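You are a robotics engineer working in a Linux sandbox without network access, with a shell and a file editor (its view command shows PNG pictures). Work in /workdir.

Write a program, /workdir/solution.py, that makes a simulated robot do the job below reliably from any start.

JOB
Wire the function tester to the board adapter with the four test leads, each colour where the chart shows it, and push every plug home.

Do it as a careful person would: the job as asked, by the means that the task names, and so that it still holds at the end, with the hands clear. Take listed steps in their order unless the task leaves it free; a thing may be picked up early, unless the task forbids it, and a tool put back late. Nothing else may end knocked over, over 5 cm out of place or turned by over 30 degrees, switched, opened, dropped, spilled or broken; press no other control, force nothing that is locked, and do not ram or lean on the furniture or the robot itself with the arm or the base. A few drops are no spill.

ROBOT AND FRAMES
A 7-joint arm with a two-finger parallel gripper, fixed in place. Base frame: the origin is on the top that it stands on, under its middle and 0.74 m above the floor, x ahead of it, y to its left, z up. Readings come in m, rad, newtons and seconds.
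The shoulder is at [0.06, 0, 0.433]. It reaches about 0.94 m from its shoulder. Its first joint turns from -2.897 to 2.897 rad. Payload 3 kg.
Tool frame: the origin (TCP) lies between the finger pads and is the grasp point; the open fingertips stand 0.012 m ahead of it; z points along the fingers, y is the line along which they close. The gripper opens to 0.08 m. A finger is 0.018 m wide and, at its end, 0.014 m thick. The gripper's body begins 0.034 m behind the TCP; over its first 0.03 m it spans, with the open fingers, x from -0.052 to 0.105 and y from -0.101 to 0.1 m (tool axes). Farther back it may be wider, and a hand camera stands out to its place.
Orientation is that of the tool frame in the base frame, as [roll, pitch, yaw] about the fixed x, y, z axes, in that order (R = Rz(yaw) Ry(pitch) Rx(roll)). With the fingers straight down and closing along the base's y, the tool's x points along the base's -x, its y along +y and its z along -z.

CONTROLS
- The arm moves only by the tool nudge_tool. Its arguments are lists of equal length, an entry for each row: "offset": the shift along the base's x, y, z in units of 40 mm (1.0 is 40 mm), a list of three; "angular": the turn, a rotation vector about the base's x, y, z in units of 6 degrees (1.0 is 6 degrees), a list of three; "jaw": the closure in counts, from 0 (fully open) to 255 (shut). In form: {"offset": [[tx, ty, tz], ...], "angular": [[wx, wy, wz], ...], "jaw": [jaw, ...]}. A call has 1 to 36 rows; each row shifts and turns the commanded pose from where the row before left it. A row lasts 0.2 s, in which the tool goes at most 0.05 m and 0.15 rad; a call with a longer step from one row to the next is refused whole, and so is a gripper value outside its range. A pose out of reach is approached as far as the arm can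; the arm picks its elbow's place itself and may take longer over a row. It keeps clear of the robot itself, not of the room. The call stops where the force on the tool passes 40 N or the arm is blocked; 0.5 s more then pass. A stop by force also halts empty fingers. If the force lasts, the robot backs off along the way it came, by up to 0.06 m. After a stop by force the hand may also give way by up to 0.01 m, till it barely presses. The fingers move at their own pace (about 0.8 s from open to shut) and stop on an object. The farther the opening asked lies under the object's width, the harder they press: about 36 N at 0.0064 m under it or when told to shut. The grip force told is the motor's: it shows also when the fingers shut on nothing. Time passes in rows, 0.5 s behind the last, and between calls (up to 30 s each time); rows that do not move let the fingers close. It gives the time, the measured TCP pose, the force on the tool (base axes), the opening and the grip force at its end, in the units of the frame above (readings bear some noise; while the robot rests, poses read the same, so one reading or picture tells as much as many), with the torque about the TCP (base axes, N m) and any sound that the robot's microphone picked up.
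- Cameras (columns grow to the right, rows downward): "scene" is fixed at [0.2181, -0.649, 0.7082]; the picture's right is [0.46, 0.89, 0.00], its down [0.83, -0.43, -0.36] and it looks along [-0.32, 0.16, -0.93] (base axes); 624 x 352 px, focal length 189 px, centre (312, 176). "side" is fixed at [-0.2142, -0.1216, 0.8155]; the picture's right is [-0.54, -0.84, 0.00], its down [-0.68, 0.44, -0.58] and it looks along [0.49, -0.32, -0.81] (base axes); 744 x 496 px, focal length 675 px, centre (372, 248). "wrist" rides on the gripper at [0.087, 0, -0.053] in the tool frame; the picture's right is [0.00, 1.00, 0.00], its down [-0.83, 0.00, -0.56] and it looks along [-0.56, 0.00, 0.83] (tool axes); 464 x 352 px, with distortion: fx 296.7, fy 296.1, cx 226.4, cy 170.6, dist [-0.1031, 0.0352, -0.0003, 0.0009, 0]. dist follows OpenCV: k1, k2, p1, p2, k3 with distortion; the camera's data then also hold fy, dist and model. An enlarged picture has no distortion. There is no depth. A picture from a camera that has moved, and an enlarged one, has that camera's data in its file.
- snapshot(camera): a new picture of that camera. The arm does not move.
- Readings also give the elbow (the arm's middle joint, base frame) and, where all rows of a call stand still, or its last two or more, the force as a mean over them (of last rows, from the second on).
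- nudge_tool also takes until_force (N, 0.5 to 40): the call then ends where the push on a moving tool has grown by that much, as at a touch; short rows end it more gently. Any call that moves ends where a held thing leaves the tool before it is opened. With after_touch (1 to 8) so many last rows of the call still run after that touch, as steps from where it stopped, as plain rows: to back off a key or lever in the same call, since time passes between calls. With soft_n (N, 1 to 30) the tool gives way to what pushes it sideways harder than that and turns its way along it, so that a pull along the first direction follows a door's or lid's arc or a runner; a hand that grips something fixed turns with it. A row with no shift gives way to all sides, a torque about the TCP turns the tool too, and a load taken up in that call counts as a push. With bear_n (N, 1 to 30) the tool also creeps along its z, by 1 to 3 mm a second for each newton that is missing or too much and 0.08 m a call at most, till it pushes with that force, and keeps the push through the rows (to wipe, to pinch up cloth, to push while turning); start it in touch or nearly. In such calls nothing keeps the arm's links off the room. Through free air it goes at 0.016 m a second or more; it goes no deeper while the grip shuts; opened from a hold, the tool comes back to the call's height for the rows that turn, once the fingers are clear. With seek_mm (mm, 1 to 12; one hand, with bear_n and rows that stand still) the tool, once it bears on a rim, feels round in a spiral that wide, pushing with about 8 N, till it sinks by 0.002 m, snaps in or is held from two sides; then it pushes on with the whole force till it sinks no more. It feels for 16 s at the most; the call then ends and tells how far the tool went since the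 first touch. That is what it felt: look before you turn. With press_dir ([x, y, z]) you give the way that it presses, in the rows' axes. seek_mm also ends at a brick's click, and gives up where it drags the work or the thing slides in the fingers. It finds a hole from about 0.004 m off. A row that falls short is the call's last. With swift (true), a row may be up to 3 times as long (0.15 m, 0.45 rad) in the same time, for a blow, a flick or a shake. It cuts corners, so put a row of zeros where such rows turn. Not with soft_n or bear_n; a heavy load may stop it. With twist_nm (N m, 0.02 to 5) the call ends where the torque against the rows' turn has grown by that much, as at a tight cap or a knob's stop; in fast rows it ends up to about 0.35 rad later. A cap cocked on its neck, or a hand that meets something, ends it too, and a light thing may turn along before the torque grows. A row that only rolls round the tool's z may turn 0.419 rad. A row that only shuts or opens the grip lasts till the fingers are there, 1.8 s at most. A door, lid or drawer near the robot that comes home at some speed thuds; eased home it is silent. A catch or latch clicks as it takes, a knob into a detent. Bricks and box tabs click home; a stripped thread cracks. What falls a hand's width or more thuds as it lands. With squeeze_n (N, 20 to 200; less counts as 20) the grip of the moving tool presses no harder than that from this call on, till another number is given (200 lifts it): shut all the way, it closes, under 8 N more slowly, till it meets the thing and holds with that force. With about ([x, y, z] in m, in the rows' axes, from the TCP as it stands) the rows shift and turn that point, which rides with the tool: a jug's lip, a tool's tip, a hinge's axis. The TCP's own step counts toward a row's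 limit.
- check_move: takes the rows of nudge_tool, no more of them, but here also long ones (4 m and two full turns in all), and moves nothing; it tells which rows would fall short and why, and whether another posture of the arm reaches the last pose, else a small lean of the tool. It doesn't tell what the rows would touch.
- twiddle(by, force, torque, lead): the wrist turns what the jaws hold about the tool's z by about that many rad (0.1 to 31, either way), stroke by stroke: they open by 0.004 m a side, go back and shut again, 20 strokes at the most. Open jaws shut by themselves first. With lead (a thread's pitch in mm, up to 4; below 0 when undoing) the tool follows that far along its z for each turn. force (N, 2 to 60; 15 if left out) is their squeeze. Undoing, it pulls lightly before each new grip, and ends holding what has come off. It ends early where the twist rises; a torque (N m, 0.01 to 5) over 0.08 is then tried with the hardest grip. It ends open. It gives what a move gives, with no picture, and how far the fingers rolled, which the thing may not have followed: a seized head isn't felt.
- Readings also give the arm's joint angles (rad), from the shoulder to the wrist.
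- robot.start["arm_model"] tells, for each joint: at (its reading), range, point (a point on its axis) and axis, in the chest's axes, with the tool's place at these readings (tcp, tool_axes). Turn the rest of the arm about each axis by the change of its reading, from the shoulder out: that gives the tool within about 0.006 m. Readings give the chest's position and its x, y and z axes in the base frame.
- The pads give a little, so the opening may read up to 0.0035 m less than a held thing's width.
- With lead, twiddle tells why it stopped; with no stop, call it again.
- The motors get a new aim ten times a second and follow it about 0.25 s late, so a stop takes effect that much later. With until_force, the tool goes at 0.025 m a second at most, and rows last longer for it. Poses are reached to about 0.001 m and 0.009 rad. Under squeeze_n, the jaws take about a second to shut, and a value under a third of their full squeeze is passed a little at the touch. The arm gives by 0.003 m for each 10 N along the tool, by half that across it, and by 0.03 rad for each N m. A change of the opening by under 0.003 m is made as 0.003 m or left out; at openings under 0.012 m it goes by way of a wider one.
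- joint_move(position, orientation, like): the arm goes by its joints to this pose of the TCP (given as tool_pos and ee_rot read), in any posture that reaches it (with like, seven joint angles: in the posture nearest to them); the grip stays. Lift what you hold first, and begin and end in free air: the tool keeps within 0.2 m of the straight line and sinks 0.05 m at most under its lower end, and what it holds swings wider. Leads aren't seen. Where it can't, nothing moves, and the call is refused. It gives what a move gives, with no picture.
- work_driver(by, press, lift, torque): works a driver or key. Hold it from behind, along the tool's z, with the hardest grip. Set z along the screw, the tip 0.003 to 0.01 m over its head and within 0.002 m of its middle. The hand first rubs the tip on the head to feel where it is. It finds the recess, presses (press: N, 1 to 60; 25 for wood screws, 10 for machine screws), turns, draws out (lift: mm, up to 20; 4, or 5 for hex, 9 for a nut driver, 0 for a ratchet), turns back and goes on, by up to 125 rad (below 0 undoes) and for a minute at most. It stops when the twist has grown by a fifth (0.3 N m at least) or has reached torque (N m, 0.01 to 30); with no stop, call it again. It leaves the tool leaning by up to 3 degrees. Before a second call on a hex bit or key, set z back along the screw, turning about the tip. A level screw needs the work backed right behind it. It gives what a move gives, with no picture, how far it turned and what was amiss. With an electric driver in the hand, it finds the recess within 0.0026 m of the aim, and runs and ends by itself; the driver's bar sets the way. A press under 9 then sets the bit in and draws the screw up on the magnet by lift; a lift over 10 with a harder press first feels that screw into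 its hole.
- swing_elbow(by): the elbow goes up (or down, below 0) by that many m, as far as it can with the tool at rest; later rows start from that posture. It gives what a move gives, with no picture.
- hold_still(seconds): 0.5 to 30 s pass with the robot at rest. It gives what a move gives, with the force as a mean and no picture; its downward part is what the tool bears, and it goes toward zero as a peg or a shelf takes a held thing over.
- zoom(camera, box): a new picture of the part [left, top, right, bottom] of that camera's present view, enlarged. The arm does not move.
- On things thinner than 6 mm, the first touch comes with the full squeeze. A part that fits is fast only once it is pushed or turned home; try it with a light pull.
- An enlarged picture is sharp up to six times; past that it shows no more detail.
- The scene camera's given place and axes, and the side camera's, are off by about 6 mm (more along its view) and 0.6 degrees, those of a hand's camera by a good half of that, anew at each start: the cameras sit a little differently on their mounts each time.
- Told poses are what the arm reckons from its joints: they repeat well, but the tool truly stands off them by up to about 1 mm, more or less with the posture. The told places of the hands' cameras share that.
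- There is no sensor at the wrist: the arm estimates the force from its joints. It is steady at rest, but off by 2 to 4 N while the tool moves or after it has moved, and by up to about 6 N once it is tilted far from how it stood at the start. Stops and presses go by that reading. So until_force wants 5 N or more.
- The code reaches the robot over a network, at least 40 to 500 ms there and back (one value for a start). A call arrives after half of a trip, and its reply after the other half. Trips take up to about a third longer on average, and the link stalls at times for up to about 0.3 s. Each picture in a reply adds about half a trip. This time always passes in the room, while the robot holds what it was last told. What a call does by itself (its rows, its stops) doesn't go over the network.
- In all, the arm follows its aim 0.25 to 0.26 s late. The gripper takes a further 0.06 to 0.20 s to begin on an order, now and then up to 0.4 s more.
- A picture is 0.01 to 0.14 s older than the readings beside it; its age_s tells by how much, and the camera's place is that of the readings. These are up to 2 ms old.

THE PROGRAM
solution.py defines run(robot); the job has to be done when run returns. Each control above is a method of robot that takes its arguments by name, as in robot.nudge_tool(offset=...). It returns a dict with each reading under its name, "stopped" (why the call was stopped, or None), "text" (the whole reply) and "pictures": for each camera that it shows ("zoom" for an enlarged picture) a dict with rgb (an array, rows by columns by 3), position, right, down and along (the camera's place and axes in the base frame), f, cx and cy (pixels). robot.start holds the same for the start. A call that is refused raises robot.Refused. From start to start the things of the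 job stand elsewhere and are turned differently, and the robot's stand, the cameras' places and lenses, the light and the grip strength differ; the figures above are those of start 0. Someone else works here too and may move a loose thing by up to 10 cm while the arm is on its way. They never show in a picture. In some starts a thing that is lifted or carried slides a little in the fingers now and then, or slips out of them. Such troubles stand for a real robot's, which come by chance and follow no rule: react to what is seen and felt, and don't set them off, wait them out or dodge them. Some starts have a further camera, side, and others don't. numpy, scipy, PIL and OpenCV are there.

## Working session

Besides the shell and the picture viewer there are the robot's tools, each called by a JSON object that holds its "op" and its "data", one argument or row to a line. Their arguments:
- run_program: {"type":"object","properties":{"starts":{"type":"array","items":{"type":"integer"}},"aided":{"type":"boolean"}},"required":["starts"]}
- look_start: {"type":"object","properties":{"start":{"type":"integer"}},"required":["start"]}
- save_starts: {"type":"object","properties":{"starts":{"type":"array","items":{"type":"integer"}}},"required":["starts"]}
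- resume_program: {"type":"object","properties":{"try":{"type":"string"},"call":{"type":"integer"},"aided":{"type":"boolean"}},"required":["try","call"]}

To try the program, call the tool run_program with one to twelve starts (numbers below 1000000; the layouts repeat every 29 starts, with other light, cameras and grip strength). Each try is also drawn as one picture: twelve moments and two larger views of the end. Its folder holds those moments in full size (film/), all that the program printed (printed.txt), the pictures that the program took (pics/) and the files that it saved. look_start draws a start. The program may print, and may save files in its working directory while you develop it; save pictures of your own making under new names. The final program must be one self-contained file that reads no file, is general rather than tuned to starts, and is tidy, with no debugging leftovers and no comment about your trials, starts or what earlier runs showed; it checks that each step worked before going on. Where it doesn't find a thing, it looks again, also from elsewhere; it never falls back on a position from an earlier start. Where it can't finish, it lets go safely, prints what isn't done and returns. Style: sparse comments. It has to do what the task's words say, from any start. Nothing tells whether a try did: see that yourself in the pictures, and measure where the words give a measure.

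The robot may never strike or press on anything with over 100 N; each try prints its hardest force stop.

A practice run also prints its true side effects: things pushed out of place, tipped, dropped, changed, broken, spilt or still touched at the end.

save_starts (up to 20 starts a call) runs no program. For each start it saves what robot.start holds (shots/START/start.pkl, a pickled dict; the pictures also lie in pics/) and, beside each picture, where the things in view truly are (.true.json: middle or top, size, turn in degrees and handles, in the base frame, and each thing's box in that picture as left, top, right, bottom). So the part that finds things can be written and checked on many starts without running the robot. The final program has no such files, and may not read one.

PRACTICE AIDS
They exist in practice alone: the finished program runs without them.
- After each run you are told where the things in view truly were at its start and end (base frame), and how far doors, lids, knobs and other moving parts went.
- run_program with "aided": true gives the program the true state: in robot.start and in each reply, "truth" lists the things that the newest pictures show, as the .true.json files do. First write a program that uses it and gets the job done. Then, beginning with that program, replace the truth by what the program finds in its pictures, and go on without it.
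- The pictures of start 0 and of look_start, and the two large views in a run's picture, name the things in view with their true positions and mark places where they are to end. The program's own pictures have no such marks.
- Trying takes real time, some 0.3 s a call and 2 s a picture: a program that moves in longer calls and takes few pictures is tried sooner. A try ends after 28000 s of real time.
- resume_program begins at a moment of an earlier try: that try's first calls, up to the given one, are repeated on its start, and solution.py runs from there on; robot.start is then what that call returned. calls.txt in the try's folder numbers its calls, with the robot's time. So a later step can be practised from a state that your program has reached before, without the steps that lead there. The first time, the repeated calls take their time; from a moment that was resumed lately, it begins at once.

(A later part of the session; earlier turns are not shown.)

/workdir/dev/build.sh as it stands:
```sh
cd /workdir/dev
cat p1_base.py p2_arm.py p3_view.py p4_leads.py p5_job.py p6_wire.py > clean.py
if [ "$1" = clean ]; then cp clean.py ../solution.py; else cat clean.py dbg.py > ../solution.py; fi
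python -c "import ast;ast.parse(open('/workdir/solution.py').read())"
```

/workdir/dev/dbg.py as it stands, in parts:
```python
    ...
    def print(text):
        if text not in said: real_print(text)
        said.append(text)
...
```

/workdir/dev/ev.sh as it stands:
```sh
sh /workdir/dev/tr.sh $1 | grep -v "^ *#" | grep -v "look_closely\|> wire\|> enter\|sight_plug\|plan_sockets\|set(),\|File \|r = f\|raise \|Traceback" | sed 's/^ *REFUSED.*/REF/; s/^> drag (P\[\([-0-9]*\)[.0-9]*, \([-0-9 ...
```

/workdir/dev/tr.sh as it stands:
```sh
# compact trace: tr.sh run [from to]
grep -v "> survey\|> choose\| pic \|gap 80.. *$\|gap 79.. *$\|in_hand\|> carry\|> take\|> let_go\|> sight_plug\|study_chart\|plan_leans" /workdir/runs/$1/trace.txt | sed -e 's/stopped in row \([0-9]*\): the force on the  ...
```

```bash
cd /workdir; cp solution.py dev/final_041.py; mkdir -p dev/bak41; cp dev/p?_*.py dev/bak41/; sh dev/build.sh; md5sum solution.py; cat dev/p6_wire.py
```

```text
fe96457cd5a6650eedb1d9d6cf7aac80  solution.py
    def study_chart(self):
        centre = self.origin + 0.216 * self.inward + 0.13 * UP
        for distance, slant, aside in ((0.48, 1.0, 0), (0.55, 0.9, 0), (0.45, 1.1, 0.06), (0.45, 1.1, -0.06)):
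            view = self.look(centre - 0.04 * self.inward + aside * self.along, distance, self.inward, slant, 0.3)
            wiring = view and read_chart(view, centre, self.along, turn(self.along, -0.33) @ UP)
            if wiring:
                self.wiring, self.open = wiring, set(wiring)
                return
        raise GiveUp("the chart could not be read")

    def plug_at(self, socket, depth=PIN, roll=0.0, height=0.0):
        entry = self.entries[socket]
        return Pose(self.sockets[socket] + depth * entry + height * UP, turn(entry, roll) @ level(entry))

    def seated(self, without=None):
        return [plug_block(self.plug_at(socket)) for socket in set(self.wiring) - self.open - {without}]

    def anchors(self, colour):
        return [self.plug_at(socket) for socket in set(self.wiring) - self.open if self.wiring[socket] == colour]

    def open_for(self, colour):
        return sorted(socket for socket in self.open if self.wiring[socket] == colour)

    def away(self, socket):
        return np.sign(self.along @ (self.sockets[socket] - self.arm.pivots[0]))

    def insertion(self, socket, held):
        """The tool's poses above the socket, before it and with the plug home."""
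        return [tool_for(self.plug_at(socket, depth, self.rolls[socket], height), held)
                for depth, height in ((-0.015, 0.04), (-0.015, 0), (PIN, 0))]

    def room(self, pose, gap, plugs):
        return np.minimum(self.arm.hand_room(pose, plugs), finger_room(pose, gap, plugs))

    def plan_sockets(self):
        """Near the stand the hand must lean away from it, and then needs some other sockets empty."""
        self.rolls, self.needs_empty, self.show_poses, held = {}, {}, {}, nominal_grip(LOW_GRIP)
        for socket in self.wiring:
            best = (np.inf, 0)
            for roll in np.arange(0, 0.7, 0.05):
                self.rolls[socket] = self.away(socket) * roll
                poses = self.insertion(socket, held)
                cost = 3 * roll + 300 * max(0, 0.01 - min(self.arm.hand_room(pose) for pose in poses))
                if cost < best[0]:
                    best = min(best, (cost + self.arm.route(poses)[1] / 3, self.rolls[socket]))
            self.rolls[socket] = best[1]
            self.needs_empty[socket] = {
                other for other in self.wiring if other != socket and 0.002 > min(
                    self.room(pose, 0.02, [plug_block(self.plug_at(other))]) for pose in self.insertion(socket, held))}
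            for aside in (0, 0.05, 0.1, 0.15):
                spot = self.sockets[socket] - 0.13 * self.inward + self.away(socket) * aside * self.along
                pose = self.show_poses[socket] = Pose(spot + 0.05 * UP, hand_axes(self.inward, -0.25))
                if self.arm.hand_room(pose) > 0.03 and self.arm.route([pose])[1] < 1.5:
                    break

    def screens(self):
        return [*STAND, *self.boxes, *self.seated(), *finger_blocks(self.arm.pose, self.arm.gap)]

    def survey(self):
        """The bench's map and the loose plugs by colour; looks from more places while some are missing."""
        bench = Bench(self.origin, self.inward, {self.wiring[socket] for socket in set(self.wiring) - self.open})
        side = np.sign(self.along @ (self.arm.pose.p - self.origin) + 1e-9)
        rounds = (((0.29, -0.15), (0, -0.18), (-0.29, -0.15)),
                  ((-0.15, -0.25), (0.15, -0.25), (0.38, -0.24), (0.36, 0), (-0.36, 0), (-0.38, -0.24)))
        self.arm.set_gap(0.08)
        for places, scatter in zip(rounds, (0.01, 0.04)):
            for u, n in places + self.arm.rng.uniform(-scatter, scatter, np.shape(places)):
                view = self.look(self.origin + side * u * self.along + n * self.inward, 0.43, self.inward, 0, 0.3)
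                if view:
                    bench.add(view, self.screens())
            loose = {colour: bench.plugs(colour, len(self.open_for(colour))) for colour in COLOURS}
            if sum(map(len, loose.values())) == len(self.open):
                break
        for colour, plugs in loose.items():
            if len(plugs) == len(self.open_for(colour)) - 1:
                plugs += filter(None, [bench.far_end(colour, (plugs + self.anchors(colour))[0])])
        bench.pins = np.reshape([(plug.p, front_of(plug)) for plugs in loose.values() for plug in plugs], (-1, 3))
        return bench, loose

    def look_closely(self, bench, colour, plug, partners):
        """Adds a look from straight above a plug to the map; gives the plug as it is then seen, or None."""
        view = self.look(plug_block(plug).centre, 0.24, self.inward, 0, 0.1)
        if view:
            bench.add(view, self.screens())
        found = bench.plugs(colour, 1 + len(partners))
        return min((seen for seen in found if all(apart(seen, plug) < apart(seen, other) or apart(seen, other) > 0.03
                                                  for other in partners)), key=partial(apart, plug), default=None)

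    def cramped(self, plug, seated):
        """For one or many plug poses: how hard it is for the arm to get at the plug."""
        pick = tool_for(plug, nominal_grip(LOW_GRIP))
        radius = np.linalg.norm((pick.p - self.arm.pivots[0])[..., :2], axis=-1)
        return (100 * np.maximum(0, 0.02 - self.room(pick, GRIP_GAP, seated + self.boxes[:2]))
                + 25 * np.maximum(0, np.abs(radius - 0.51) - 0.21))

    def laid_cable(self, colour):
        """Roughly where a lead will lie when both its plugs are in."""
        a, b = (boot_of(self.plug_at(socket)) for socket, its in self.wiring.items() if its == colour)
        t, span = np.linspace(0, 1, 60)[:, None], np.linalg.norm(b - a)
        sag = 0.54 * np.sqrt(max(0, LEAD_LENGTH ** 2 - span ** 2)) * self.inward
        pinch = 0.47 * (span - 0.16) * unit(b - a)
        return ((1 - t) ** 3 * a + t ** 3 * b
                + 3 * t * (1 - t) * ((1 - t) * (a + pinch) + t * (b - pinch) - sag))

    def foresee(self, bench, colour, plugs):
        """A lead as it lies, with all the ways to go on with it."""
        sockets, done = self.open_for(colour), Stage(colour, [], self.laid_cable(colour), [])

        def move(plug, socket, after, extra=0):
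            cost = np.linalg.norm(self.sockets[socket] - plug.p) + min(3, self.cramped(plug, self.seated()))
            return Move(plug, socket, cost + extra, after)

        stage = Stage(colour, sockets, bench.spots(colour), [])
        if len(plugs) == 1:
            stage.moves = [move(plugs[0], socket, done) for socket in sockets]
        if len(plugs) == 2:
            halves = [bench.cable(colour, plug)[:22] for plug in plugs]
            for (a, b), (socket, rest) in product(((0, 1), (1, 0)), (sockets, sockets[::-1])):
                plug, partner, goal = plugs[a], plugs[b], self.plug_at(socket)
                grip, home = grip_of(plug), grip_of(goal)
                chain = np.r_[[grip], spaced(np.r_[halves[a], halves[b][::-1]], 0.025), [front_of(partner)]]
                path = np.r_[np.linspace(grip, home - 0.09 * self.inward, 11), [home - 0.045 * self.inward, home]]
                turns = wrap(angle_of(goal.R[:, 0]) - angle_of(plug.R[:, 0])) * np.minimum(1, np.arange(13) / 10)
                (cable,), ends = dragged(chain, (path - grip)[:, None], turns[:, None])
                moved, cable = Pose(ends.p[0], ends.R[0]), spaced(cable, 0.005)
                spans = np.array([plug.p - partner.p, goal.p - partner.p, goal.p - self.sockets[rest]])
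                swaps = np.count_nonzero(np.diff(np.sign(spans @ self.along)))
                extra = swaps + 3 * nearness(cable[:60], grip_of(moved)) + 10 * apart(moved, partner)
                stage.moves.append(move(plug, socket, Stage(colour, [rest], cable, [move(moved, rest, done)]), extra))
        return stage

    def blocks(self, socket, later):
        return any(socket in self.needs_empty[other] for other in later)

    def plan_moves(self, bench, loose):
        """The insertions that can come next, first those by which the fewest plugs get covered or swept along."""
        crossings = {colour: bench.crossings(colour, plugs) for colour, plugs in loose.items() if plugs}

        @lru_cache(None)
        def hindrance(stage, move):
            under = crossings[move.after.colour][stage.colour]
            swept = (nearness(stage.cable, under) * (1 - nearness(move.after.cable, under))).max(initial=0)
            return (100 * self.blocks(move.socket, stage.sockets) + 0.1 * (len(stage.sockets) == 1)
                    + (3 if len(stage.sockets) < 2 else 1) * nearness(stage.cable, grip_of(move.plug))
                    + 3 * swept * bool(stage.sockets))

        def options(stages):
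            for i, stage in enumerate(stages):
                for move in stage.moves:
                    cost = move.cost + sum(hindrance(other, move) for other in stages if other is not stage)
                    yield cost + remaining((*stages[:i], move.after, *stages[i + 1:])), move

        @lru_cache(None)
        def remaining(stages):
            return min((cost for cost, _ in options(stages)), default=0)

        ranked = sorted(options([self.foresee(bench, colour, loose[colour]) for colour in COLOURS]), key=by_cost)
        return [(cost, move) for cost, move in ranked if not self.blocks(move.socket, self.open)]

    def plan_grasp(self, bench, colour, plug):
        """A grip that leaves all cables outside the fingers, which may have to push one off the plug.

        It is higher where a cable lies flat beside the plug, and narrow where the fingers must press one down."""
        def crossed(layer, pose, zone):
            return bench.under(layer, pose, zone).max() > 0.6

        def roofed(draw):
            front = plug.p + np.outer(np.linspace(-PIN, draw, 6), plug.R[:, 0]) + (SOCKET_HEIGHT - PLUG_HALF) * UP
            return min(distance_to(block, front).min() for block in fixed) < 0.006

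        fingers = Block(grip_of(plug), (0.013, 0.026, 0.01), plug.R)
        if self.failures_at(plug.p) > 1 or (distance_to(fingers, bench.pins) < 0).any():
            return None
        others, fixed = bench.others(colour), self.seated() + self.boxes[:2]
        hanging = [other for other in bench.hanging if other != colour]
        before = roofed(0) or crossed(others, plug, BEFORE_GRIP)
        behind = any(crossed(np.minimum(others, bench.layer(other)), plug, BEHIND_GRIP) for other in hanging)
        penned = behind and (before or roofed(0.04) or crossed(others, plug, WAY_FORWARD))
        landings = [-back for back in (0.012, 0.022, 0.032) if not behind]
        grips = [*product((LOW_GRIP, HIGH_GRIP), (0, 0.2, -0.2), [GRIP_GAP], [0]),
                 *product([LOW_GRIP], [0], [GRIP_GAP], landings),
                 *product([HIGH_GRIP], [0], [TIGHT_GAP], [0, *landings])]
        for height, skew, gap, landing in grips:
            draw = 0 if penned else 0.04 * behind - 0.03 * bool(before or landing)
            grasp = Grasp(plug, skew, nominal_grip(height), gap, landing, draw, 3 * penned + 2.5 * (gap == TIGHT_GAP))
            axis, poses = shifted(plug, landing * plug.R[:, 0]), taking(grasp)
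            obstacles = bench.tall if height == HIGH_GRIP else bench.anything
            in_the_way = (crossed(obstacles, swivelled(axis, skew), UNDER_FINGERS)
                          or any(crossed(bench.layer(other) * (bench.ahead < HANGING), axis, BETWEEN_FINGERS)
                                 for other in hanging if other != "black"))
            if not (crossed(others, axis, GRIP_ZONE) or in_the_way and gap == GRIP_GAP
                    or min(self.room(pose, gap, fixed) for pose in poses) < 0.002 or self.arm.route(poses)[1] > 6):
                return grasp
        return None

    def failures_at(self, spot):
        return sum(np.linalg.norm(spot - other) < 0.012 for other in self.failed)

    def way(self, first, last, long_way=False):
        """A clear chain of tool poses from one pose to another, or None."""
        swing = wrap(angle_of(last.R[:, 1]) - angle_of(first.R[:, 1]))
        if long_way:
            swing -= np.copysign(2 * np.pi, swing)
        rest = Rotation.from_matrix((turn(UP, swing) @ first.R).T @ last.R).as_rotvec()
        count = int(max(np.linalg.norm(last.p - first.p) / 0.08, abs(swing) / 0.4, np.linalg.norm(rest) / 0.25))
        for arch in (0, 0.035, 0.07):
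            poses = [Pose(first.p + t * (last.p - first.p) + arch * (t < 1) * UP,
                          turn(UP, t * swing) @ first.R @ Rotation.from_rotvec(t * rest).as_matrix())
                     for t in np.linspace(0, 1, count + 2)[1:]]
            if all(self.arm.hand_room(pose) > 0.012 for pose in poses[:-1]):
                return poses
        return None

    def plan_pickup(self, grasp, socket):
        """The posture above the plug from which it can be carried to the socket, or None; and the added risk.

        Turning the long way round may wind the cable round the fingers."""
        poses = taking(grasp)
        for long_way in (False, False, True):
            way = self.way(poses[-1], self.show_poses[socket], long_way)
            chain = way and self.arm.route(poses + way)[0]
            if chain:
                return chain[0], 1.5 * long_way
        return None, 0

    def sight_plug(self, colour, guess, spread, half_width, **manner):
        view = self.picture(guess.p - BODY_MIDDLE * guess.R[:, 0], half_width)
        return fit_plug(view, colour, guess, spread, finger_blocks(self.arm.pose, self.arm.gap), **manner)

    def take(self, colour, grasp, posture):
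        arm = self.arm
        arm.set_gap(grasp.gap + 0.03 * abs(grasp.skew))
        if not arm.reach(posture):
            raise Setback("the plug was not reached")
        plug, match = self.sight_plug(colour, grasp.plug, (0.004, 0.004, 0, 0, 0, 0.1), 0.07)
        ahead, aside, _ = seen_from(grasp.plug, plug).p
        if match < 0.6 or abs(aside) > 0.008 or abs(ahead) > 0.015:
            raise Setback("the plug does not lie where it was seen")
        # Seen aslant, a plug that lies on a cable seems farther off than it is.
        plug = shifted(plug, (np.clip(ahead, -0.002, 0.002) - ahead) * plug.R[:, 0])
        _, landed, pick, *lifting = taking(grasp._replace(plug=plug))
        self.shut_on_plug(*(landed, pick)[:1 + bool(grasp.landing)])
        self.holding = pick
        for pose in lifting:
            self.check_hold(arm.slide(pose, 0.005, until_force=12))

    def shut_on_plug(self, *poses):
        arm, across = self.arm, poses[0].R[:, 1]
        if not (arm.can_slide(poses[0]) and arm.slide(shifted(poses[0], 0.025 * unit(UP - across[2] * across)))
                and all(arm.slide(pose, 0.004, until_force=8) or arm.near(pose, 0.003, 0.05) for pose in poses)):
< truncated lines 252-386 >
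...is_home(socket))

    def unplug(self, socket, spot, freed):
        """Draws a plug out again, to lie at the spot till the lead of the freed colour is in."""
        held = nominal_grip(LOW_GRIP)
        self.failed.append(self.sockets[socket])
        self.regrip(socket)
        self.unchecked.add(socket // 5)
        if self.advance(socket, held, -0.012, 0.002) > -0.005:
            raise Setback("the plug did not come out")
        self.holding = tool_for(spot, held)
        self.open.add(socket)
        self.unpressed.discard(socket)
        self.parked = (self.parked - set(self.open_for(freed))) | {socket}
        del self.depths[socket]

    def review(self, box):
        """Looks at a box's plugs from above, to see how deep each is in its socket."""
        self.arm.set_gap(0.08)
        view = self.look(self.sockets[5 * box + 2] - 0.035 * self.inward, 0.25, self.inward, 0.1, 0.12)
        if not view:
            raise Setback("the plugs could not be looked at")
        screens = [*STAND[:2], *self.boxes, *finger_blocks(self.arm.pose, self.arm.gap)]
        for socket in [socket for socket in self.depths if socket // 5 == box]:
            colour, guess = self.wiring[socket], self.plug_at(socket, PIN - 0.002, self.rolls[socket])
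            plug, match = fit_plug(view, colour, guess, (0.004, 0.001, 0, 0, 0, 0), screens, self.seated())
            self.depths[socket] = pin_depth(view, colour, self.sockets[socket], self.entries[socket])
            if match < 0.5 or self.depth_in(socket, plug) < 0.001:
                self.open.add(socket)
                self.unpressed.discard(socket)
            else:
                if not self.is_home(socket) and self.presses[socket] < 5:
                    self.unpressed.add(socket)
                self.open.discard(socket)
        self.unchecked.remove(box)

    def let_go(self):
        """Lays down a plug that is still held, opens the hand a little and draws it back."""
        arm, pick = self.arm, self.holding
        if self.holding and not arm.near(pick, 0.06, 0.1):
            arm.slide(shifted(arm.pose, UP * max(0, 0.08 - arm.pose.p[2])))
            with suppress(Setback):
                self.carry(shifted(pick, 0.07 * UP))
        if self.holding:
            arm.slide(shifted(arm.pose, UP * (pick.p[2] + 0.002 - arm.pose.p[2])), 0.005, until_force=8)
            self.holding = None
        if not arm.near(arm.aim, 0.002, 1):
            arm.slide(arm.pose, 0.004)
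        if arm.jaw == 255:
            arm.set_gap(max(0.02, arm.gap + 0.006))
        if arm.pose.p[2] < 0.09:
            arm.slide(shifted(arm.pose, -0.085 * arm.pose.R[:, 2]))

    def from_edge(self, points):
        return BENCH_DEPTH + (points - self.origin) @ self.inward

    def resting_cost(self, bench, colour, plugs, clearances):
        """For many poses of a plug: how hard it would be to take it from there, now or later."""
        to_others, to_tall = (bench.under(gaps, plugs, patch((-46, -37, -28), (0,))).min(-1) for gaps in clearances)
        later = [self.laid_cable(other) for other in COLOURS if other != colour and self.open_for(other)]
        seats = [plug_block(self.plug_at(socket)) for socket in set(self.wiring) - set(self.open_for(colour))]
        return (self.cramped(plugs, seats) + 5 * np.clip((0.05 - to_tall) / 0.03, 0, 1)
                + 2 * np.clip(1 - to_others / 0.04, 0, 1) + 0.7 * nearness(np.reshape(later, (-1, 3)), grip_of(plugs))
                + 0.5 * (1 - plugs.R[..., 0] @ self.inward)
                + 60 * np.maximum(0, 0.07 - self.from_edge(grip_of(plugs))))

    def drags(self, bench, colour, plug, partners, coming):
        """Ways to draw a plug by its cable to a free place, away from a coming cable: (cost, grip pose, shift)."""
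        cable, own, others = bench.cable(colour, plug), bench.layer(colour), bench.others(colour)
        clearances, anchors = bench.clearances(colour, np.r_[[plug.p], cable[:20]]), self.anchors(colour)
        to_edge = np.inf if anchors else max(0, self.from_edge(cable).min())
        for i in range(2, min(len(cable) - 1, 31), 2):
            run, ends = flat(cable[i - 1] - cable[i + 1]), cable[i] + PULLS
            spot, beside = Pose(cable[i], level(run)), np.abs(AROUND_CABLE[:, 1]) > 0.0075
            if (bench.under(others, spot, AROUND_CABLE).max() > 0.5 or bench.at(own, cable[i - 1:i + 2]).min() < 0.3
                    or bench.under(own, spot, AROUND_CABLE[beside]).max() > 0.6
                    or self.from_edge(cable[i]) < 0.025):
                continue
            steps = np.linspace(0.1, 1, 10)[:, None, None] * PULLS
            chain = np.r_[spaced(cable[i::-1], 0.02), [front_of(plug)]]
            _, plugs = dragged(chain, steps, np.zeros(steps.shape[:2]))
            cost = (self.resting_cost(bench, colour, plugs, clearances) + 5 * nearness(coming, grip_of(plugs))
                    + 0.04 * i + 3 * np.linalg.norm(PULLS, axis=1) + 15 * np.maximum(0, -PULLS @ self.inward - to_edge))
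            sweeping = sum(weight * np.clip(2 - bench.at(gaps, cable[i] + steps).min(0) / 0.01, 0, 1)
                           for weight, gaps in zip((6, 3), clearances))
            allowed = ((unit(PULLS) @ run < 0.3) | (i < 5)) & (np.linalg.norm(plugs.p - plug.p, axis=1) > 0.02)
            for points in (ends, plugs.p):
                allowed &= (self.from_edge(points) > 0.03) & (np.abs((points - self.origin) @ self.along) < 0.42)
            for boot in map(boot_of, partners + anchors):
                slack = max(0.8 * (LEAD_LENGTH - 0.01 * i), np.linalg.norm(cable[i] - boot))
                cost += (200 if anchors else 20) * np.maximum(0, np.linalg.norm(ends - boot, axis=1) - slack)
            for swing, tilt in product((0, 0.5, -0.5, np.pi, np.pi + 0.5, np.pi - 0.5), (0, 0.4, -0.4)):
                axes = hand_axes(turn(UP, swing) @ run, tilt)
                grip = Pose((cable[i] - 0.01 * axes[:, 2]) * [1, 1, 0] + (CABLE_GRIP + 0.007 * abs(tilt)) * UP, axes)
                if self.failures_at(grip.p):
                    continue
                rooms = [self.room(shifted(grip, t * PULLS), 0.02, self.seated() + self.boxes[:2]) for t in (0, 0.5, 1)]
                for k in np.flatnonzero(allowed & (cost < 10) & (np.min(rooms, 0) > 0.003)):
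                    yield cost[k] + sweeping[k] + 0.8 * abs(np.sin(swing)) + 2 * abs(tilt), grip, PULLS[k]

    def plan_drag(self, bench, colour, plug, partners, coming=np.empty((0, 3))):
        unreachable = []
        for cost, grip, shift in sorted(self.drags(bench, colour, plug, partners, coming), key=by_cost):
            if sum(grip is other for other in unreachable) < 2 and len(unreachable) < 80:
                chain, strain = self.arm.route([shifted(grip, by) for by in (0.08 * UP, 0, shift / 2, shift)])
                if strain < 4:
                    # A plug that hangs over the bench's edge would catch on it unless it is lifted.
                    return Drag(cost, grip, shift, 0.09 * (self.from_edge(plug_block(plug).centre) < 0.015), chain[0])
                unreachable.append(grip)
        return None

    def drag(self, grip, shift, lift, posture):
        arm = self.arm
        self.failed.append(grip.p)
        arm.set_gap(0.02)
        if not (arm.reach(posture) and arm.can_slide(grip) and arm.slide(shifted(grip, 0.015 * UP))):
            raise Setback("the cable was not reached")
        arm.slide(grip, 0.0015, until_force=8)
        if arm.pose.p[2] < grip.p[2] + 0.0015:
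            arm.set_gap(0)
        if not 0.0008 < arm.gap < 0.0048:
            raise Setback("the cable was not caught")
        for by in (0, lift * UP + shift / 4, shift) if lift else (0, shift):
            goal = shifted(grip, by + 0.006 * UP)
            if not (arm.can_slide(goal) and arm.slide(goal, 0.005, until_force=10 if lift else 7)):
                back = 0 if lift else np.clip((arm.pose.p - grip.p) @ unit(shift), 0, 0.025)
                arm.slide(shifted(arm.pose, -back * unit(shift)), 0.005)
                raise Setback("the cable was not drawn all the way")

    def plan_clearing(self, bench, loose, move):
        """A drag that first frees another lead's plug, which would be hard to get at after this move."""
        drags, bare = [], Bench(self.origin, self.inward, set())
        for colour in COLOURS:
            for plug in loose[colour] * (colour != self.wiring[move.socket] and self.cleared[colour] < 3):
                trouble = 5 * nearness(move.after.cable, grip_of(plug))
                if self.cramped(plug, self.seated()) > 1 and not self.plan_grasp(bare, colour, plug):
                    trouble += 5
                drag = trouble > 3.2 and self.plan_drag(bench, colour, plug, but(loose[colour], plug), move.after.cable)
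                if drag and drag.cost < trouble:
                    drags.append((drag.cost - trouble, colour, drag))
        _, colour, drag = min(drags, key=by_cost, default=(0, None, None))
        self.cleared[colour] += 1
        return drag

    def can_unplug(self, socket):
        return (self.needs_empty[socket] <= self.parked and self.grip_in(socket) is not None
                and self.failures_at(self.sockets[socket]) < 2)

    def parking_place(self, bench, socket, avoid):
        """A free place for a socket's plug that takes its cable away from a point, or None."""
        colour = self.wiring[socket]
        other, = (end for end, its in self.wiring.items() if its == colour and end != socket)
        tether = boot_of(self.plug_at(other))
        boots = bench.points[250:480:15, 150:950:15].reshape(-1, 1, 3)
        headings = bearing(angle_of(boots - tether) + np.linspace(-1.2, 1.2, 5))
        plugs = Pose(boots + BOOT_END * headings, level(headings))
        cables = np.linspace(tether, boots, 12)
        cost = (self.resting_cost(bench, colour, plugs, bench.clearances(colour, tether[None]))
                + 30 * np.abs(np.linalg.norm(boots - tether, axis=2) - 0.65 * LEAD_LENGTH)
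                + 40 * np.maximum(0, 0.15 - np.linalg.norm((cables - avoid)[..., :2], axis=-1).min(0))
                + 5 * np.linalg.norm(boots - self.sockets[socket], axis=2)
                - np.sum(headings * flat(boots - tether), -1))
        out = self.insertion(socket, nominal_grip(LOW_GRIP))[0]
        for index in zip(*np.unravel_index(cost.argsort(axis=None)[:60], cost.shape)):
            spot = Pose(plugs.p[index], plugs.R[index])
            pick = tool_for(spot, nominal_grip(LOW_GRIP))
            way = self.way(out, shifted(pick, 0.07 * UP))
            if way and self.arm.route([way[-1], pick])[1] < 3 and self.arm.route([out, *way])[0]:
                return spot
        return None

    def plan_unplugging(self, bench, colour, point):
        """The step that takes out the plug whose lead is most in the way of this colour at a point, or None."""
        def remoteness(socket):
            shown = (bench.layer(self.wiring[socket]) > 0.8) & (self.wiring[socket] != colour)
            gap = np.linalg.norm(bench.points[shown] - point, axis=1).min(initial=0.05)
            return np.linalg.norm(self.sockets[socket] - point) + 5 * gap + 0.05 * self.tried[socket]

        sockets = list(filter(self.can_unplug, set(self.wiring) - self.open))
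        if not sockets or len(self.parked) > 3:
            return None
        socket = min(sockets, key=remoteness)
        spot = self.parking_place(bench, socket, point)
        return spot and partial(self.unplug, socket, spot, colour)

    def step(self):
        """Puts in the next plug, or first draws a plug free, or takes out one whose lead pens it in."""
        bench, loose = self.survey()
        tried, options, waiting = set(), [], self.parked if self.open - self.parked else ()
        for cost, move in self.plan_moves(bench, loose):
            if id(move.plug) in tried or move.socket in waiting or any(option[0] <= cost for option in options):
                continue
            tried.add(id(move.plug))
            colour = self.wiring[move.socket]
            partners = but(loose[colour], move.plug)
            plug = self.look_closely(bench, colour, move.plug, partners)
            grasp = plug and self.plan_grasp(bench, colour, plug)
            posture, risk = self.plan_pickup(grasp, move.socket) if grasp else (None, 0)
            if posture is not None:
                options.append((cost + grasp.risk + risk, partial(self.connect, move.socket, grasp, posture), move))
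            if posture is None or grasp.risk:
                drag = self.plan_drag(bench, colour, plug or move.plug, partners)
                if drag:
                    options.append((cost + 0.7 * drag.cost, partial(self.drag, *drag[1:]), None))
                unplugging = self.plan_unplugging(bench, colour, grip_of(plug or move.plug))
                if unplugging:
                    options.append((cost + UNPLUGGING_COST, unplugging, None))
        if not options:
            self.failed, self.parked, self.unchecked = [], set(), {socket // 5 for socket in self.depths}
            raise Setback("no plug can be taken or drawn free")
        _, action, move = min(options, key=by_cost)
        drag = move and self.plan_clearing(bench, loose, move)
        if drag:
            self.drag(*drag[1:])
        else:
            action()

    def wire(self):
        self.find_boxes()
        self.study_chart()
        self.plan_sockets()
        fewest, patience = len(self.open), PATIENCE
        while self.unchecked or self.unpressed or self.open:
            if not patience:
                raise GiveUp("no more headway was made")
            try:
                if self.unchecked:
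                    self.review(min(self.unchecked))
                elif self.unpressed:
                    self.press(min(self.unpressed))
                else:
                    self.step()
            except (Setback, self.robot.Refused) as setback:
                print(f"Trying again: {setback}.")
            self.let_go()
            if "pop" in self.arm.heard:
                self.arm.heard.remove("pop")
                self.unchecked = {0, 1}
            patience = PATIENCE if len(self.open) < fewest else patience - 1
            fewest = min(fewest, len(self.open))

    def report(self):
        missing = [f"{colour} in {SOCKET_NAMES[socket]}" for socket, colour in sorted(self.wiring.items())
                   if not self.is_home(socket)]
        if not self.wiring:
            print("Not done: no lead is plugged in.")
        elif missing:
            print(f"Not done: {', '.join(missing)}.")
        elif self.unchecked or self.unpressed:
            print("Not done: the plugs are in, but not all were checked.")
        else:
            print("Done: all plugs are home.")


def run(robot):
    job = Job(robot)
    try:
        job.wire()
    except Exception as reason:
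        print(f"Stopping: {reason}.")
        with suppress(robot.Refused):
            job.let_go()
    job.report()
```

{"op": "run_program", "data": {
  "starts": [333,362,391,371,400,420]
}}

```text
start 333: the program ran to its end; ended at 875 s after 542 calls; force stops 0; side effects: none; picture: runs/042_start333/film.png
truly, at the start (base frame, m): red test lead middle [0.306, -0.263, 0.003]; red test plug middle [0.18, -0.345, 0.007], turned 102.0 degrees; red test plug middle [0.158, -0.238, 0.007], turned 101.0 degrees; black test lead middle [0.264, -0.613, 0.003]; black test plug middle [0.167, -0.728, 0.007], turned 118.0 degrees; black test plug middle [0.115, -0.631, 0.007], turned 118.0 degrees; yellow test lead middle [0.244, -0.208, 0.004]; yellow test plug middle [0.1, -0.167, 0.007], turned 53.0 degrees; yellow test plug middle [0.167, -0.079, 0.007], turned 52.0 degrees; blue test lead middle [0.311, -0.466, 0.003]; blue test plug middle [0.193, -0.559, 0.007], turned 107.0 degrees; blue test plug middle [0.161, -0.454, 0.007], turned 107.0 degrees
truly, at the end (base frame, m): red test lead middle [0.178, -0.445, 0.012]; red test plug middle [0.07, -0.615, 0.036], turned 90.0 degrees; red test plug middle [0.07, -0.305, 0.036], turned 90.0 degrees; black test lead middle [0.167, -0.402, 0.021]; black test plug middle [0.07, -0.225, 0.036], turned 90.0 degrees; black test plug middle [0.07, -0.575, 0.036], turned 90.0 degrees; yellow test lead middle [0.188, -0.405, 0.02]; yellow test plug middle [0.07, -0.495, 0.036], turned 90.0 degrees; yellow test plug middle [0.07, -0.345, 0.036], turned 90.0 degrees; blue test lead middle [0.191, -0.334, 0.018]; blue test plug middle [0.07, -0.455, 0.036], turned 90.0 degrees; blue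 test plug middle [0.071, -0.185, 0.036], turned 90.0 degrees; wiring chart middle [-0.169, -0.395, 0.133], turned 89.0 degrees
Done: all plugs are home.
END open set() time 874.3 calls 542 setbacks 1 drags 3

start 362: the program ran to its end; ended at 1135 s after 642 calls; force stops 0; side effects: none; picture: runs/042_start362/film.png
truly, at the start (base frame, m): red test lead middle [0.306, -0.263, 0.003]; red test plug middle [0.18, -0.345, 0.007], turned 102.0 degrees; red test plug middle [0.158, -0.238, 0.007], turned 101.0 degrees; black test lead middle [0.264, -0.613, 0.003]; black test plug middle [0.167, -0.728, 0.007], turned 118.0 degrees; black test plug middle [0.115, -0.631, 0.007], turned 118.0 degrees; yellow test lead middle [0.244, -0.208, 0.004]; yellow test plug middle [0.1, -0.167, 0.007], turned 53.0 degrees; yellow test plug middle [0.167, -0.079, 0.007], turned 52.0 degrees; blue test lead middle [0.311, -0.466, 0.003]; blue test plug middle [0.193, -0.559, 0.007], turned 107.0 degrees; blue test plug middle [0.161, -0.454, 0.007], turned 107.0 degrees
truly, at the end (base frame, m): red test lead middle [0.185, -0.457, 0.017]; red test plug middle [0.07, -0.615, 0.036], turned 90.0 degrees; red test plug middle [0.07, -0.305, 0.036], turned 90.0 degrees; black test lead middle [0.17, -0.402, 0.023]; black test plug middle [0.07, -0.225, 0.036], turned 90.0 degrees; black test plug middle [0.07, -0.575, 0.036], turned 90.0 degrees; yellow test lead middle [0.187, -0.408, 0.02]; yellow test plug middle [0.07, -0.495, 0.036], turned 90.0 degrees; yellow test plug middle [0.07, -0.345, 0.036], turned -91.0 degrees; blue test lead middle [0.195, -0.321, 0.015]; blue test plug middle [0.07, -0.455, 0.036], turned 90.0 degrees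; blue test plug middle [0.071, -0.185, 0.036], turned 89.0 degrees; wiring chart middle [-0.169, -0.395, 0.133], turned 89.0 degrees
Done: all plugs are home.
END open set() time 1134.4 calls 642 setbacks 1 drags 6

start 391: the program ran to its end; ended at 1091 s after 618 calls; force stops 0; side effects: none; picture: runs/042_start391/film.png
truly, at the start (base frame, m): red test lead middle [0.306, -0.263, 0.003]; red test plug middle [0.18, -0.345, 0.007], turned 102.0 degrees; red test plug middle [0.158, -0.238, 0.007], turned 101.0 degrees; black test lead middle [0.264, -0.613, 0.003]; black test plug middle [0.167, -0.728, 0.007], turned 118.0 degrees; black test plug middle [0.115, -0.631, 0.007], turned 118.0 degrees; yellow test lead middle [0.244, -0.208, 0.004]; yellow test plug middle [0.1, -0.167, 0.007], turned 53.0 degrees; yellow test plug middle [0.167, -0.079, 0.007], turned 52.0 degrees; blue test lead middle [0.311, -0.466, 0.003]; blue test plug middle [0.193, -0.559, 0.007], turned 107.0 degrees; blue test plug middle [0.161, -0.454, 0.007], turned 107.0 degrees
truly, at the end (base frame, m): red test lead middle [0.187, -0.461, 0.018]; red test plug middle [0.07, -0.615, 0.036], turned 90.0 degrees; red test plug middle [0.07, -0.305, 0.036], turned 90.0 degrees; black test lead middle [0.171, -0.399, 0.022]; black test plug middle [0.07, -0.225, 0.036], turned 90.0 degrees; black test plug middle [0.07, -0.575, 0.036], turned 90.0 degrees; yellow test lead middle [0.186, -0.411, 0.031]; yellow test plug middle [0.07, -0.495, 0.036], turned 90.0 degrees; yellow test plug middle [0.07, -0.345, 0.036], turned 90.0 degrees; blue test lead middle [0.195, -0.32, 0.015]; blue test plug middle [0.07, -0.455, 0.036], turned 90.0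 degrees; blue test plug middle [0.071, -0.185, 0.036], turned 89.0 degrees; wiring chart middle [-0.169, -0.395, 0.133], turned 89.0 degrees
Done: all plugs are home.
END open set() time 1090.5 calls 618 setbacks 1 drags 6

start 371: the program ran to its end; ended at 993 s after 548 calls; force stops 0; side effects: none; picture: runs/042_start371/film.png
truly, at the start (base frame, m): red test lead middle [0.334, -0.265, 0.004]; red test plug middle [0.235, -0.379, 0.007], turned 118.0 degrees; red test plug middle [0.186, -0.283, 0.007], turned 116.0 degrees; black test lead middle [0.29, -0.663, 0.003]; black test plug middle [0.162, -0.741, 0.007], turned 100.0 degrees; black test plug middle [0.142, -0.633, 0.007], turned 100.0 degrees; yellow test lead middle [0.311, -0.199, 0.004]; yellow test plug middle [0.163, -0.215, 0.007], turned 78.0 degrees; yellow test plug middle [0.188, -0.11, 0.007], turned 76.0 degrees; blue test lead middle [0.284, -0.468, 0.003]; blue test plug middle [0.169, -0.564, 0.007], turned 108.0 degrees; blue test plug middle [0.134, -0.459, 0.007], turned 108.0 degrees; wiring chart middle [-0.171, -0.4, 0.133], turned 90.0 degrees
truly, at the end (base frame, m): red test lead middle [0.173, -0.45, 0.031]; red test plug middle [0.07, -0.615, 0.036], turned -90.0 degrees; red test plug middle [0.07, -0.305, 0.036], turned -90.0 degrees; black test lead middle [0.173, -0.402, 0.025]; black test plug middle [0.07, -0.225, 0.036], turned 90.0 degrees; black test plug middle [0.07, -0.575, 0.036], turned 90.0 degrees; yellow test lead middle [0.205, -0.416, 0.017]; yellow test plug middle [0.07, -0.495, 0.036], turned 90.0 degrees; yellow test plug middle [0.07, -0.345, 0.036], turned 90.0 degrees; blue test lead middle [0.183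, -0.344, 0.02]; blue test plug middle [0.071, -0.185, 0.036], turned 89.0 degrees; blue test plug middle [0.07, -0.455, 0.036], turned 90.0 degrees; wiring chart middle [-0.171, -0.4, 0.133], turned 90.0 degrees
Done: all plugs are home.
END open set() time 992.4 calls 548 setbacks 1 drags 4

start 400: the program ran to its end; ended at 909 s after 574 calls; force stops 0; side effects: none; picture: runs/042_start400/film.png
truly, at the start (base frame, m): red test lead middle [0.334, -0.265, 0.004]; red test plug middle [0.235, -0.379, 0.007], turned 118.0 degrees; red test plug middle [0.186, -0.283, 0.007], turned 116.0 degrees; black test lead middle [0.29, -0.663, 0.003]; black test plug middle [0.162, -0.741, 0.007], turned 100.0 degrees; black test plug middle [0.142, -0.633, 0.007], turned 100.0 degrees; yellow test lead middle [0.311, -0.199, 0.004]; yellow test plug middle [0.163, -0.215, 0.007], turned 78.0 degrees; yellow test plug middle [0.188, -0.11, 0.007], turned 76.0 degrees; blue test lead middle [0.284, -0.468, 0.003]; blue test plug middle [0.169, -0.564, 0.007], turned 108.0 degrees; blue test plug middle [0.134, -0.459, 0.007], turned 108.0 degrees
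truly, at the end (base frame, m): red test lead middle [0.162, -0.447, 0.024]; red test plug middle [0.07, -0.305, 0.036], turned 90.0 degrees; red test plug middle [0.07, -0.615, 0.036], turned 91.0 degrees; black test lead middle [0.171, -0.409, 0.02]; black test plug middle [0.07, -0.575, 0.036], turned 90.0 degrees; black test plug middle [0.07, -0.225, 0.036], turned 90.0 degrees; yellow test lead middle [0.175, -0.448, 0.021]; yellow test plug middle [0.07, -0.495, 0.036], turned 90.0 degrees; yellow test plug middle [0.07, -0.345, 0.036], turned 90.0 degrees; blue test lead middle [0.15, -0.374, 0.021]; blue test plug middle [0.07, -0.455, 0.036], turned 90.0 degrees; blue test plug middle [0.071, -0.186, 0.036], turned 88.0 degrees; wiring chart middle [-0.171, -0.4, 0.133], turned 90.0 degrees
Done: all plugs are home.
END open set() time 908.7 calls 574 setbacks 1 drags 4

start 420: the program ran to its end; ended at 914 s after 546 calls; force stops 0; side effects: none; picture: runs/042_start420/film.png
truly, at the start (base frame, m): red test lead middle [0.306, -0.263, 0.003]; red test plug middle [0.18, -0.345, 0.007], turned 102.0 degrees; red test plug middle [0.158, -0.238, 0.007], turned 101.0 degrees; black test lead middle [0.264, -0.613, 0.003]; black test plug middle [0.167, -0.728, 0.007], turned 118.0 degrees; black test plug middle [0.115, -0.631, 0.007], turned 118.0 degrees; yellow test lead middle [0.244, -0.208, 0.004]; yellow test plug middle [0.1, -0.167, 0.007], turned 53.0 degrees; yellow test plug middle [0.167, -0.079, 0.007], turned 52.0 degrees; blue test lead middle [0.311, -0.466, 0.003]; blue test plug middle [0.193, -0.559, 0.007], turned 107.0 degrees; blue test plug middle [0.161, -0.454, 0.007], turned 107.0 degrees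; wiring chart middle [-0.169, -0.395, 0.133], turned 89.0 degrees
truly, at the end (base frame, m): red test lead middle [0.175, -0.441, 0.012]; red test plug middle [0.07, -0.615, 0.036], turned 90.0 degrees; red test plug middle [0.07, -0.305, 0.036], turned 90.0 degrees; black test lead middle [0.165, -0.403, 0.02]; black test plug middle [0.07, -0.225, 0.036], turned 90.0 degrees; black test plug middle [0.07, -0.575, 0.036], turned 90.0 degrees; yellow test lead middle [0.182, -0.406, 0.019]; yellow test plug middle [0.07, -0.495, 0.036], turned 90.0 degrees; yellow test plug middle [0.071, -0.345, 0.036], turned 90.0 degrees; blue test lead middle [0.189, -0.331, 0.014]; blue test plug middle [0.07, -0.455, 0.036], turned 90.0 degrees; blue test plug middle [0.071, -0.185, 0.036], turned 89.0 degrees; wiring chart middle [-0.169, -0.395, 0.133], turned 89.0 degrees
Done: all plugs are home.
END open set() time 913.1 calls 546 setbacks 1 drags 3
```

```bash
cd /workdir; sed -n 250,390p dev/p6_wire.py
```

```text
                and all(arm.slide(pose, 0.004, until_force=8) or arm.near(pose, 0.003, 0.05) for pose in poses)):
            raise Setback("the fingers did not get round the plug")
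        arm.set_gap(0)
        if not 0.0105 < arm.gap < 0.018:
            raise Setback("the fingers did not close on the plug alone")

    def check_hold(self, arrived=True):
        if self.arm.gap < 0.009:
            self.holding = None
            raise Setback("the plug slipped out")
        if not arrived:
            raise Setback("the hand was stopped on its way")

    def carry(self, goal, onward=()):
        for long_way in (False, False, False, False, True, True):
            way = self.way(self.arm.pose, goal, long_way)
            chain = way and self.arm.route([*way, *onward], holding=True)[0]
            if chain:
                for q in chain[:len(way)]:
                    self.check_hold(self.arm.to_posture(q))
                return
        raise Setback("no way was found for the plug")

    def in_hand(self, colour, held):
        """How the plug really lies between the fingers."""
        expected = carried_by(self.arm.pose, held)
        # A twisted cable may stand its plug on edge, and the fingers then hold it by its edges.
        roll = np.interp(self.arm.gap, (0.0128, 0.0162, 0.0173), (0, 0.45, np.pi / 4))
        spread = (0.003, 0.001, 0.003, 0, 0.1, 0)
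        plug, match = self.sight_plug(colour, expected, spread, 0.04, roll=roll, grazing=True)
        self.check_hold()
        slid = seen_from(expected, plug)
        if match < 0.75 or abs(slid.R[2, 0]) > 0.3 or np.linalg.norm(slid.p) > 0.016:
            raise Setback("the plug has slid too far in the fingers")
        return carried_by(held, Pose(slid.p * [1, 0, 1], slid.R))

    def depth_in(self, socket, plug):
        return (plug.p - self.sockets[socket]) @ self.entries[socket]

    def advance(self, socket, held, depth, step, **guards):
        """Moves along the socket's axis till the pin is that deep; gives the depth that it reached."""
        arm = self.arm
        rest = depth - self.depth_in(socket, carried_by(arm.aim, held))
        arm.slide(shifted(arm.aim, rest * self.entries[socket]), step, **guards)
        self.check_hold()
        return self.depth_in(socket, carried_by(arm.pose, held))

    def enter(self, socket, held):
        """Gets the pin into the socket, feeling for it if the pin meets the rim."""
        arm, before = self.arm, self.insertion(socket, held)[1]
        self.check_hold(arm.can_slide(before) and arm.slide(before, 0.005, until_force=10))
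        self.advance(socket, held, -0.005, 0.004, until_force=8)
        depth = self.advance(socket, held, 0.01, 0.0012, until_force=7)
        if depth < 0.0035:
            self.advance(socket, held, depth - 0.003, 0.002)
            arm.feel(bear_n=20, seek_mm=5, press_dir=self.entries[socket].tolist())
        if self.depth_in(socket, carried_by(arm.pose, held)) > 0.0035:
            self.push_home(socket, held)
        self.check_hold()
        depth, *aside = seen_from(self.plug_at(socket, 0), carried_by(arm.pose, held)).p
        if "snap" not in arm.heard and (depth < 0.0055 or np.hypot(*aside) > 0.006):
            self.advance(socket, held, -0.015, 0.004)
            raise Setback("the pin did not find the socket")

    def push(self, socket, held, force):
        pushing = -np.dot(self.arm.reply["wrist_force"], self.entries[socket])
        self.advance(socket, held, PIN + 0.018, 0.001, until_force=float(np.clip(force - pushing, 5, force)))

    def push_home(self, socket, held, snapped=False):
        """Pushes ever harder till the plug snaps in, and then once more, as it snaps just short of home."""
        for force in (23, 32):
            if not (snapped or "snap" in self.arm.heard):
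                self.push(socket, held, force)
        self.push(socket, held, 18)

    def connect(self, socket, grasp, posture):
        colour = self.wiring[socket]
        self.failed.append(grasp.plug.p)
        self.take(colour, grasp, posture)
        self.carry(self.show_poses[socket], self.insertion(socket, grasp.held)[:1])
        held = self.in_hand(colour, grasp.held)
        self.tried[socket] += 1
        # A picture may mislead the same way each time.
        if self.tried[socket] % 3 == 0:
            held = grasp.held
        above, *onward = self.insertion(socket, held)
        if min(self.room(pose, 0.013, self.seated()) for pose in onward) < -0.002:
            raise Setback("the hand has no room at the socket")
        self.carry(above, onward)
        self.arm.heard.discard("snap")
        self.enter(socket, held)
        self.holding, self.failed, self.depths[socket], self.presses[socket] = None, [], PIN, 0
        self.open.remove(socket)
        self.parked.discard(socket)
        self.unchecked.add(socket // 5)
        if not self.open:
            self.unchecked, self.unpressed = {0, 1}, set(self.wiring)
        elif "snap" in self.arm.heard:
            self.unchecked.clear()

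    def is_home(self, socket):
        return socket not in self.open and self.depths[socket] > PIN - 0.002

    def grip_in(self, socket):
        """The tool's pose on a plug that is in its socket, or None where the hand has no room."""
        pose = tool_for(self.plug_at(socket, min(PIN, self.depths[socket]), self.rolls[socket]), nominal_grip(LOW_GRIP))
        return pose if self.room(pose, 0.02, self.seated(without=socket)) > -0.001 else None

    def regrip(self, socket):
        arm, pose = self.arm, self.grip_in(socket)
        home = self.insertion(socket, nominal_grip(LOW_GRIP))[2]
        routes = (arm.route([shifted(pose, 0.06 * UP), pose, home]) for _ in range(5))
        arm.set_gap(0.02)
        if not any(chain and arm.reach(chain[0]) for chain, _ in routes):
            raise Setback("the plug was not reached")
        try:
            self.shut_on_plug(pose)
        finally:
            if arm.gap < 0.006:
                self.open.add(socket)
                del self.depths[socket]

    def press(self, socket):
        """Pushes a plug as far as it goes; takes out one that stays short, as a cable may be pinched behind it."""
        self.unpressed.remove(socket)
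        self.presses[socket] = 0 if self.is_home(socket) else self.presses[socket] + 1
        if all(other // 5 != socket // 5 for other in self.unpressed):
            self.unchecked.add(socket // 5)
        jammed = self.presses[socket] > 2 and self.can_unplug(socket)
        spot = jammed and self.parking_place(self.survey()[0], socket, self.sockets[socket])
        if spot:
            self.unplug(socket, spot, self.wiring[socket])
        elif self.grip_in(socket):
            self.regrip(socket)
            self.arm.heard.discard("snap")
            self.push_home(socket, nominal_grip(LOW_GRIP), snapped=self.is_home(socket))

    def unplug(self, socket, spot, freed):
        """Draws a plug out again, to lie at the spot till the lead of the freed colour is in."""
        held = nominal_grip(LOW_GRIP)
        self.failed.append(self.sockets[socket])
```

```bash
cd /workdir; python - <<'E'
L=[l.split() for l in open('runs/041_start333/calls.txt')]
m={'joint_move':'J','hold_still':'h','zoom':'z','nudge_tool':'n','snapshot':'s','check_move':'c'}
out=[];prev=0
s=''
for l in L:
    n,t,k=int(l[0]),float(l[1]),l[3]
    if n%50==1: s+=f'\n{n:5d} {t:6.0f} '
    c=m.get(k,'?')
    if k=='nudge_tool' and t-prev>6: c=f'N({n}:{t-prev:.0f})'
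    s+=c
    prev=t
print(s)
E
ls runs/041_start333/pics | head -20; cd dev; sh ev.sh 042 | sed 's/depths.*//' | paste -sd'|' | cut -c1-5000
```

```text
    1      4 JhzJhzJhzJhzJhzJJJJhzJhzJhzJhzJhzJhzJhznJJJJhzJhzJ
   51     85 hzJhzN(56:10)JcnnncncN(65:6)nnnJhzJhzJhzJhznJcnnncncnnnnJhzJhzJ
  101    179 hzJhznJcnnncncnnnnJhzJhzJhzJhznJhzcnnnnnJJJhzJJJcn
  151    253 nnnnnnnJJhzJhzJhzJhznJcnnncncnnnnJhzJhzJhzJhznJhzc
  201    333 nnnnnJJJJhzJJJcnnnnnnnnJhzJhzJhzJhzJhznJcnnncncnnn
  251    413 nJhzJhzJhzJhznJJhzcnnnnnJJJJJhzJJJcnnnnnnnnJJhzJhz
  301    488 JhzJhznJJhzcnnnnnnJJJJhzJJJcnnnnnnnnJhzJhzJhzJhznJ
  351    567 hzcnnnnnJJJJhzJJJcnnnnnnnnnJhzJhzJhzJhzJhzJhznJhzc
  401    644 nnnnnJJJJJhzJJJcnnnnnnnnnJhzJhzJhzJhzJhznJcnnncncN(450:9)
  451    735 nnnJhzJhzJhzJhzJhznJhzcnnnnnJJJJJJhzJJJcnnnnnnnnJh
  501    814 zJhzJhzJhznJhzcnnnnnJJJJJJJJJJJhzJJcnnnnN(541:18)nN(543:6)nnnJJJJ
  551    916 JJJJJJJnnnnJhzJhzJhzJhznJcnnnnnJJJJJJJJJJJJnnnnnJJ
  601   1006 JJhznJhznJhzJhzJhzJhznJcnnnnnJJJJJJJJJJJJJnnnnJhzn
  651   1088 JhznJhzJhzJhzJhznJJcnnnnnJJJJJnnnnJhznJhznJhzJhzJh
  701   1170 zJhzN(705:13)JhzcnnnnJhzJhzJhzJhznJcnnnnnJJJJJJJnnnnJhznJh
  751   1263 znJhzJhzJhzJhznJhznJhznJhzJhzJhzJhznJhzcnnnnnJJJJJ
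  801   1332 hzJJJcnnnnnnnnJJhzJhzJhzJhzJhzJhznJhzcnnnnnJJJJJhz
  851   1410 JJcnnnnnnnnnJhznJcnnnnnnnnJhznJJJJhzJhzJhzJhzJhznJ
  901   1500 hzcnnnnnJJJJJJJJJJJJhzJJJcnnnnnnnnnJhzJhzJhzJhzJhz
  951   1575 nJcnnnnnJJJJnnnnJhznJhznJhzJhzJhzJhzJhznJcnnnnnJJJ
 1001   1657 JJnnnnJhznJhznJhzJhzJhzJhzJhznJhzcnnnnnJJJJJJhzJJJ
 1051   1742 cnnnnnnnnJhzJhzJhzJhznJcnnnnnJJJJJnnnnJJhznJhznJhz
 1101   1823 JhzJhzJhznJcnnnnnJJJJnnnnJhznJhznJhzJhzJhzJhznJhzn
 1151   1899 JhznJhzJhzJhzJhznJhzcnnnnnJJJJJJJhzJJJcnnnnnnnnJhz
 1201   1982 JhzJhzJhzJhzJhznJhzcnnnnnJJJJJJhzJJJcnnnnnnnnJhzJh
 1251   2057 zJhzJhzJhzJhznJhzcnnnnnJJJJhzJJJcnnnnN(1288:7)nnnnnnJJhznJ
 1301   2148 JJcnnnnnnnnJJhznJhzJhzJhzJhzJhzN(1332:11)JcnnnnnJJJJJJJJJJJ
 1351   2235 JJnnnnJhznJhznJhzJhzJhzJhzJhznJhzcnnnnJhzJhzJhzJhz
 1401   2319 JhznJhzcnnn
000_scene.json
000_scene.png
000_side.json
000_side.png
000_wrist.json
000_wrist.png
004_zoom.json
004_zoom.png
008_zoom.json
008_zoom.png
012_zoom.json
012_zoom.png
016_zoom.json
016_zoom.png
020_zoom.json
020_zoom.png
028_zoom.json
028_zoom.png
032_zoom.json
032_zoom.png
grep: /workdir/runs/042/trace.txt: No such file or directory
```

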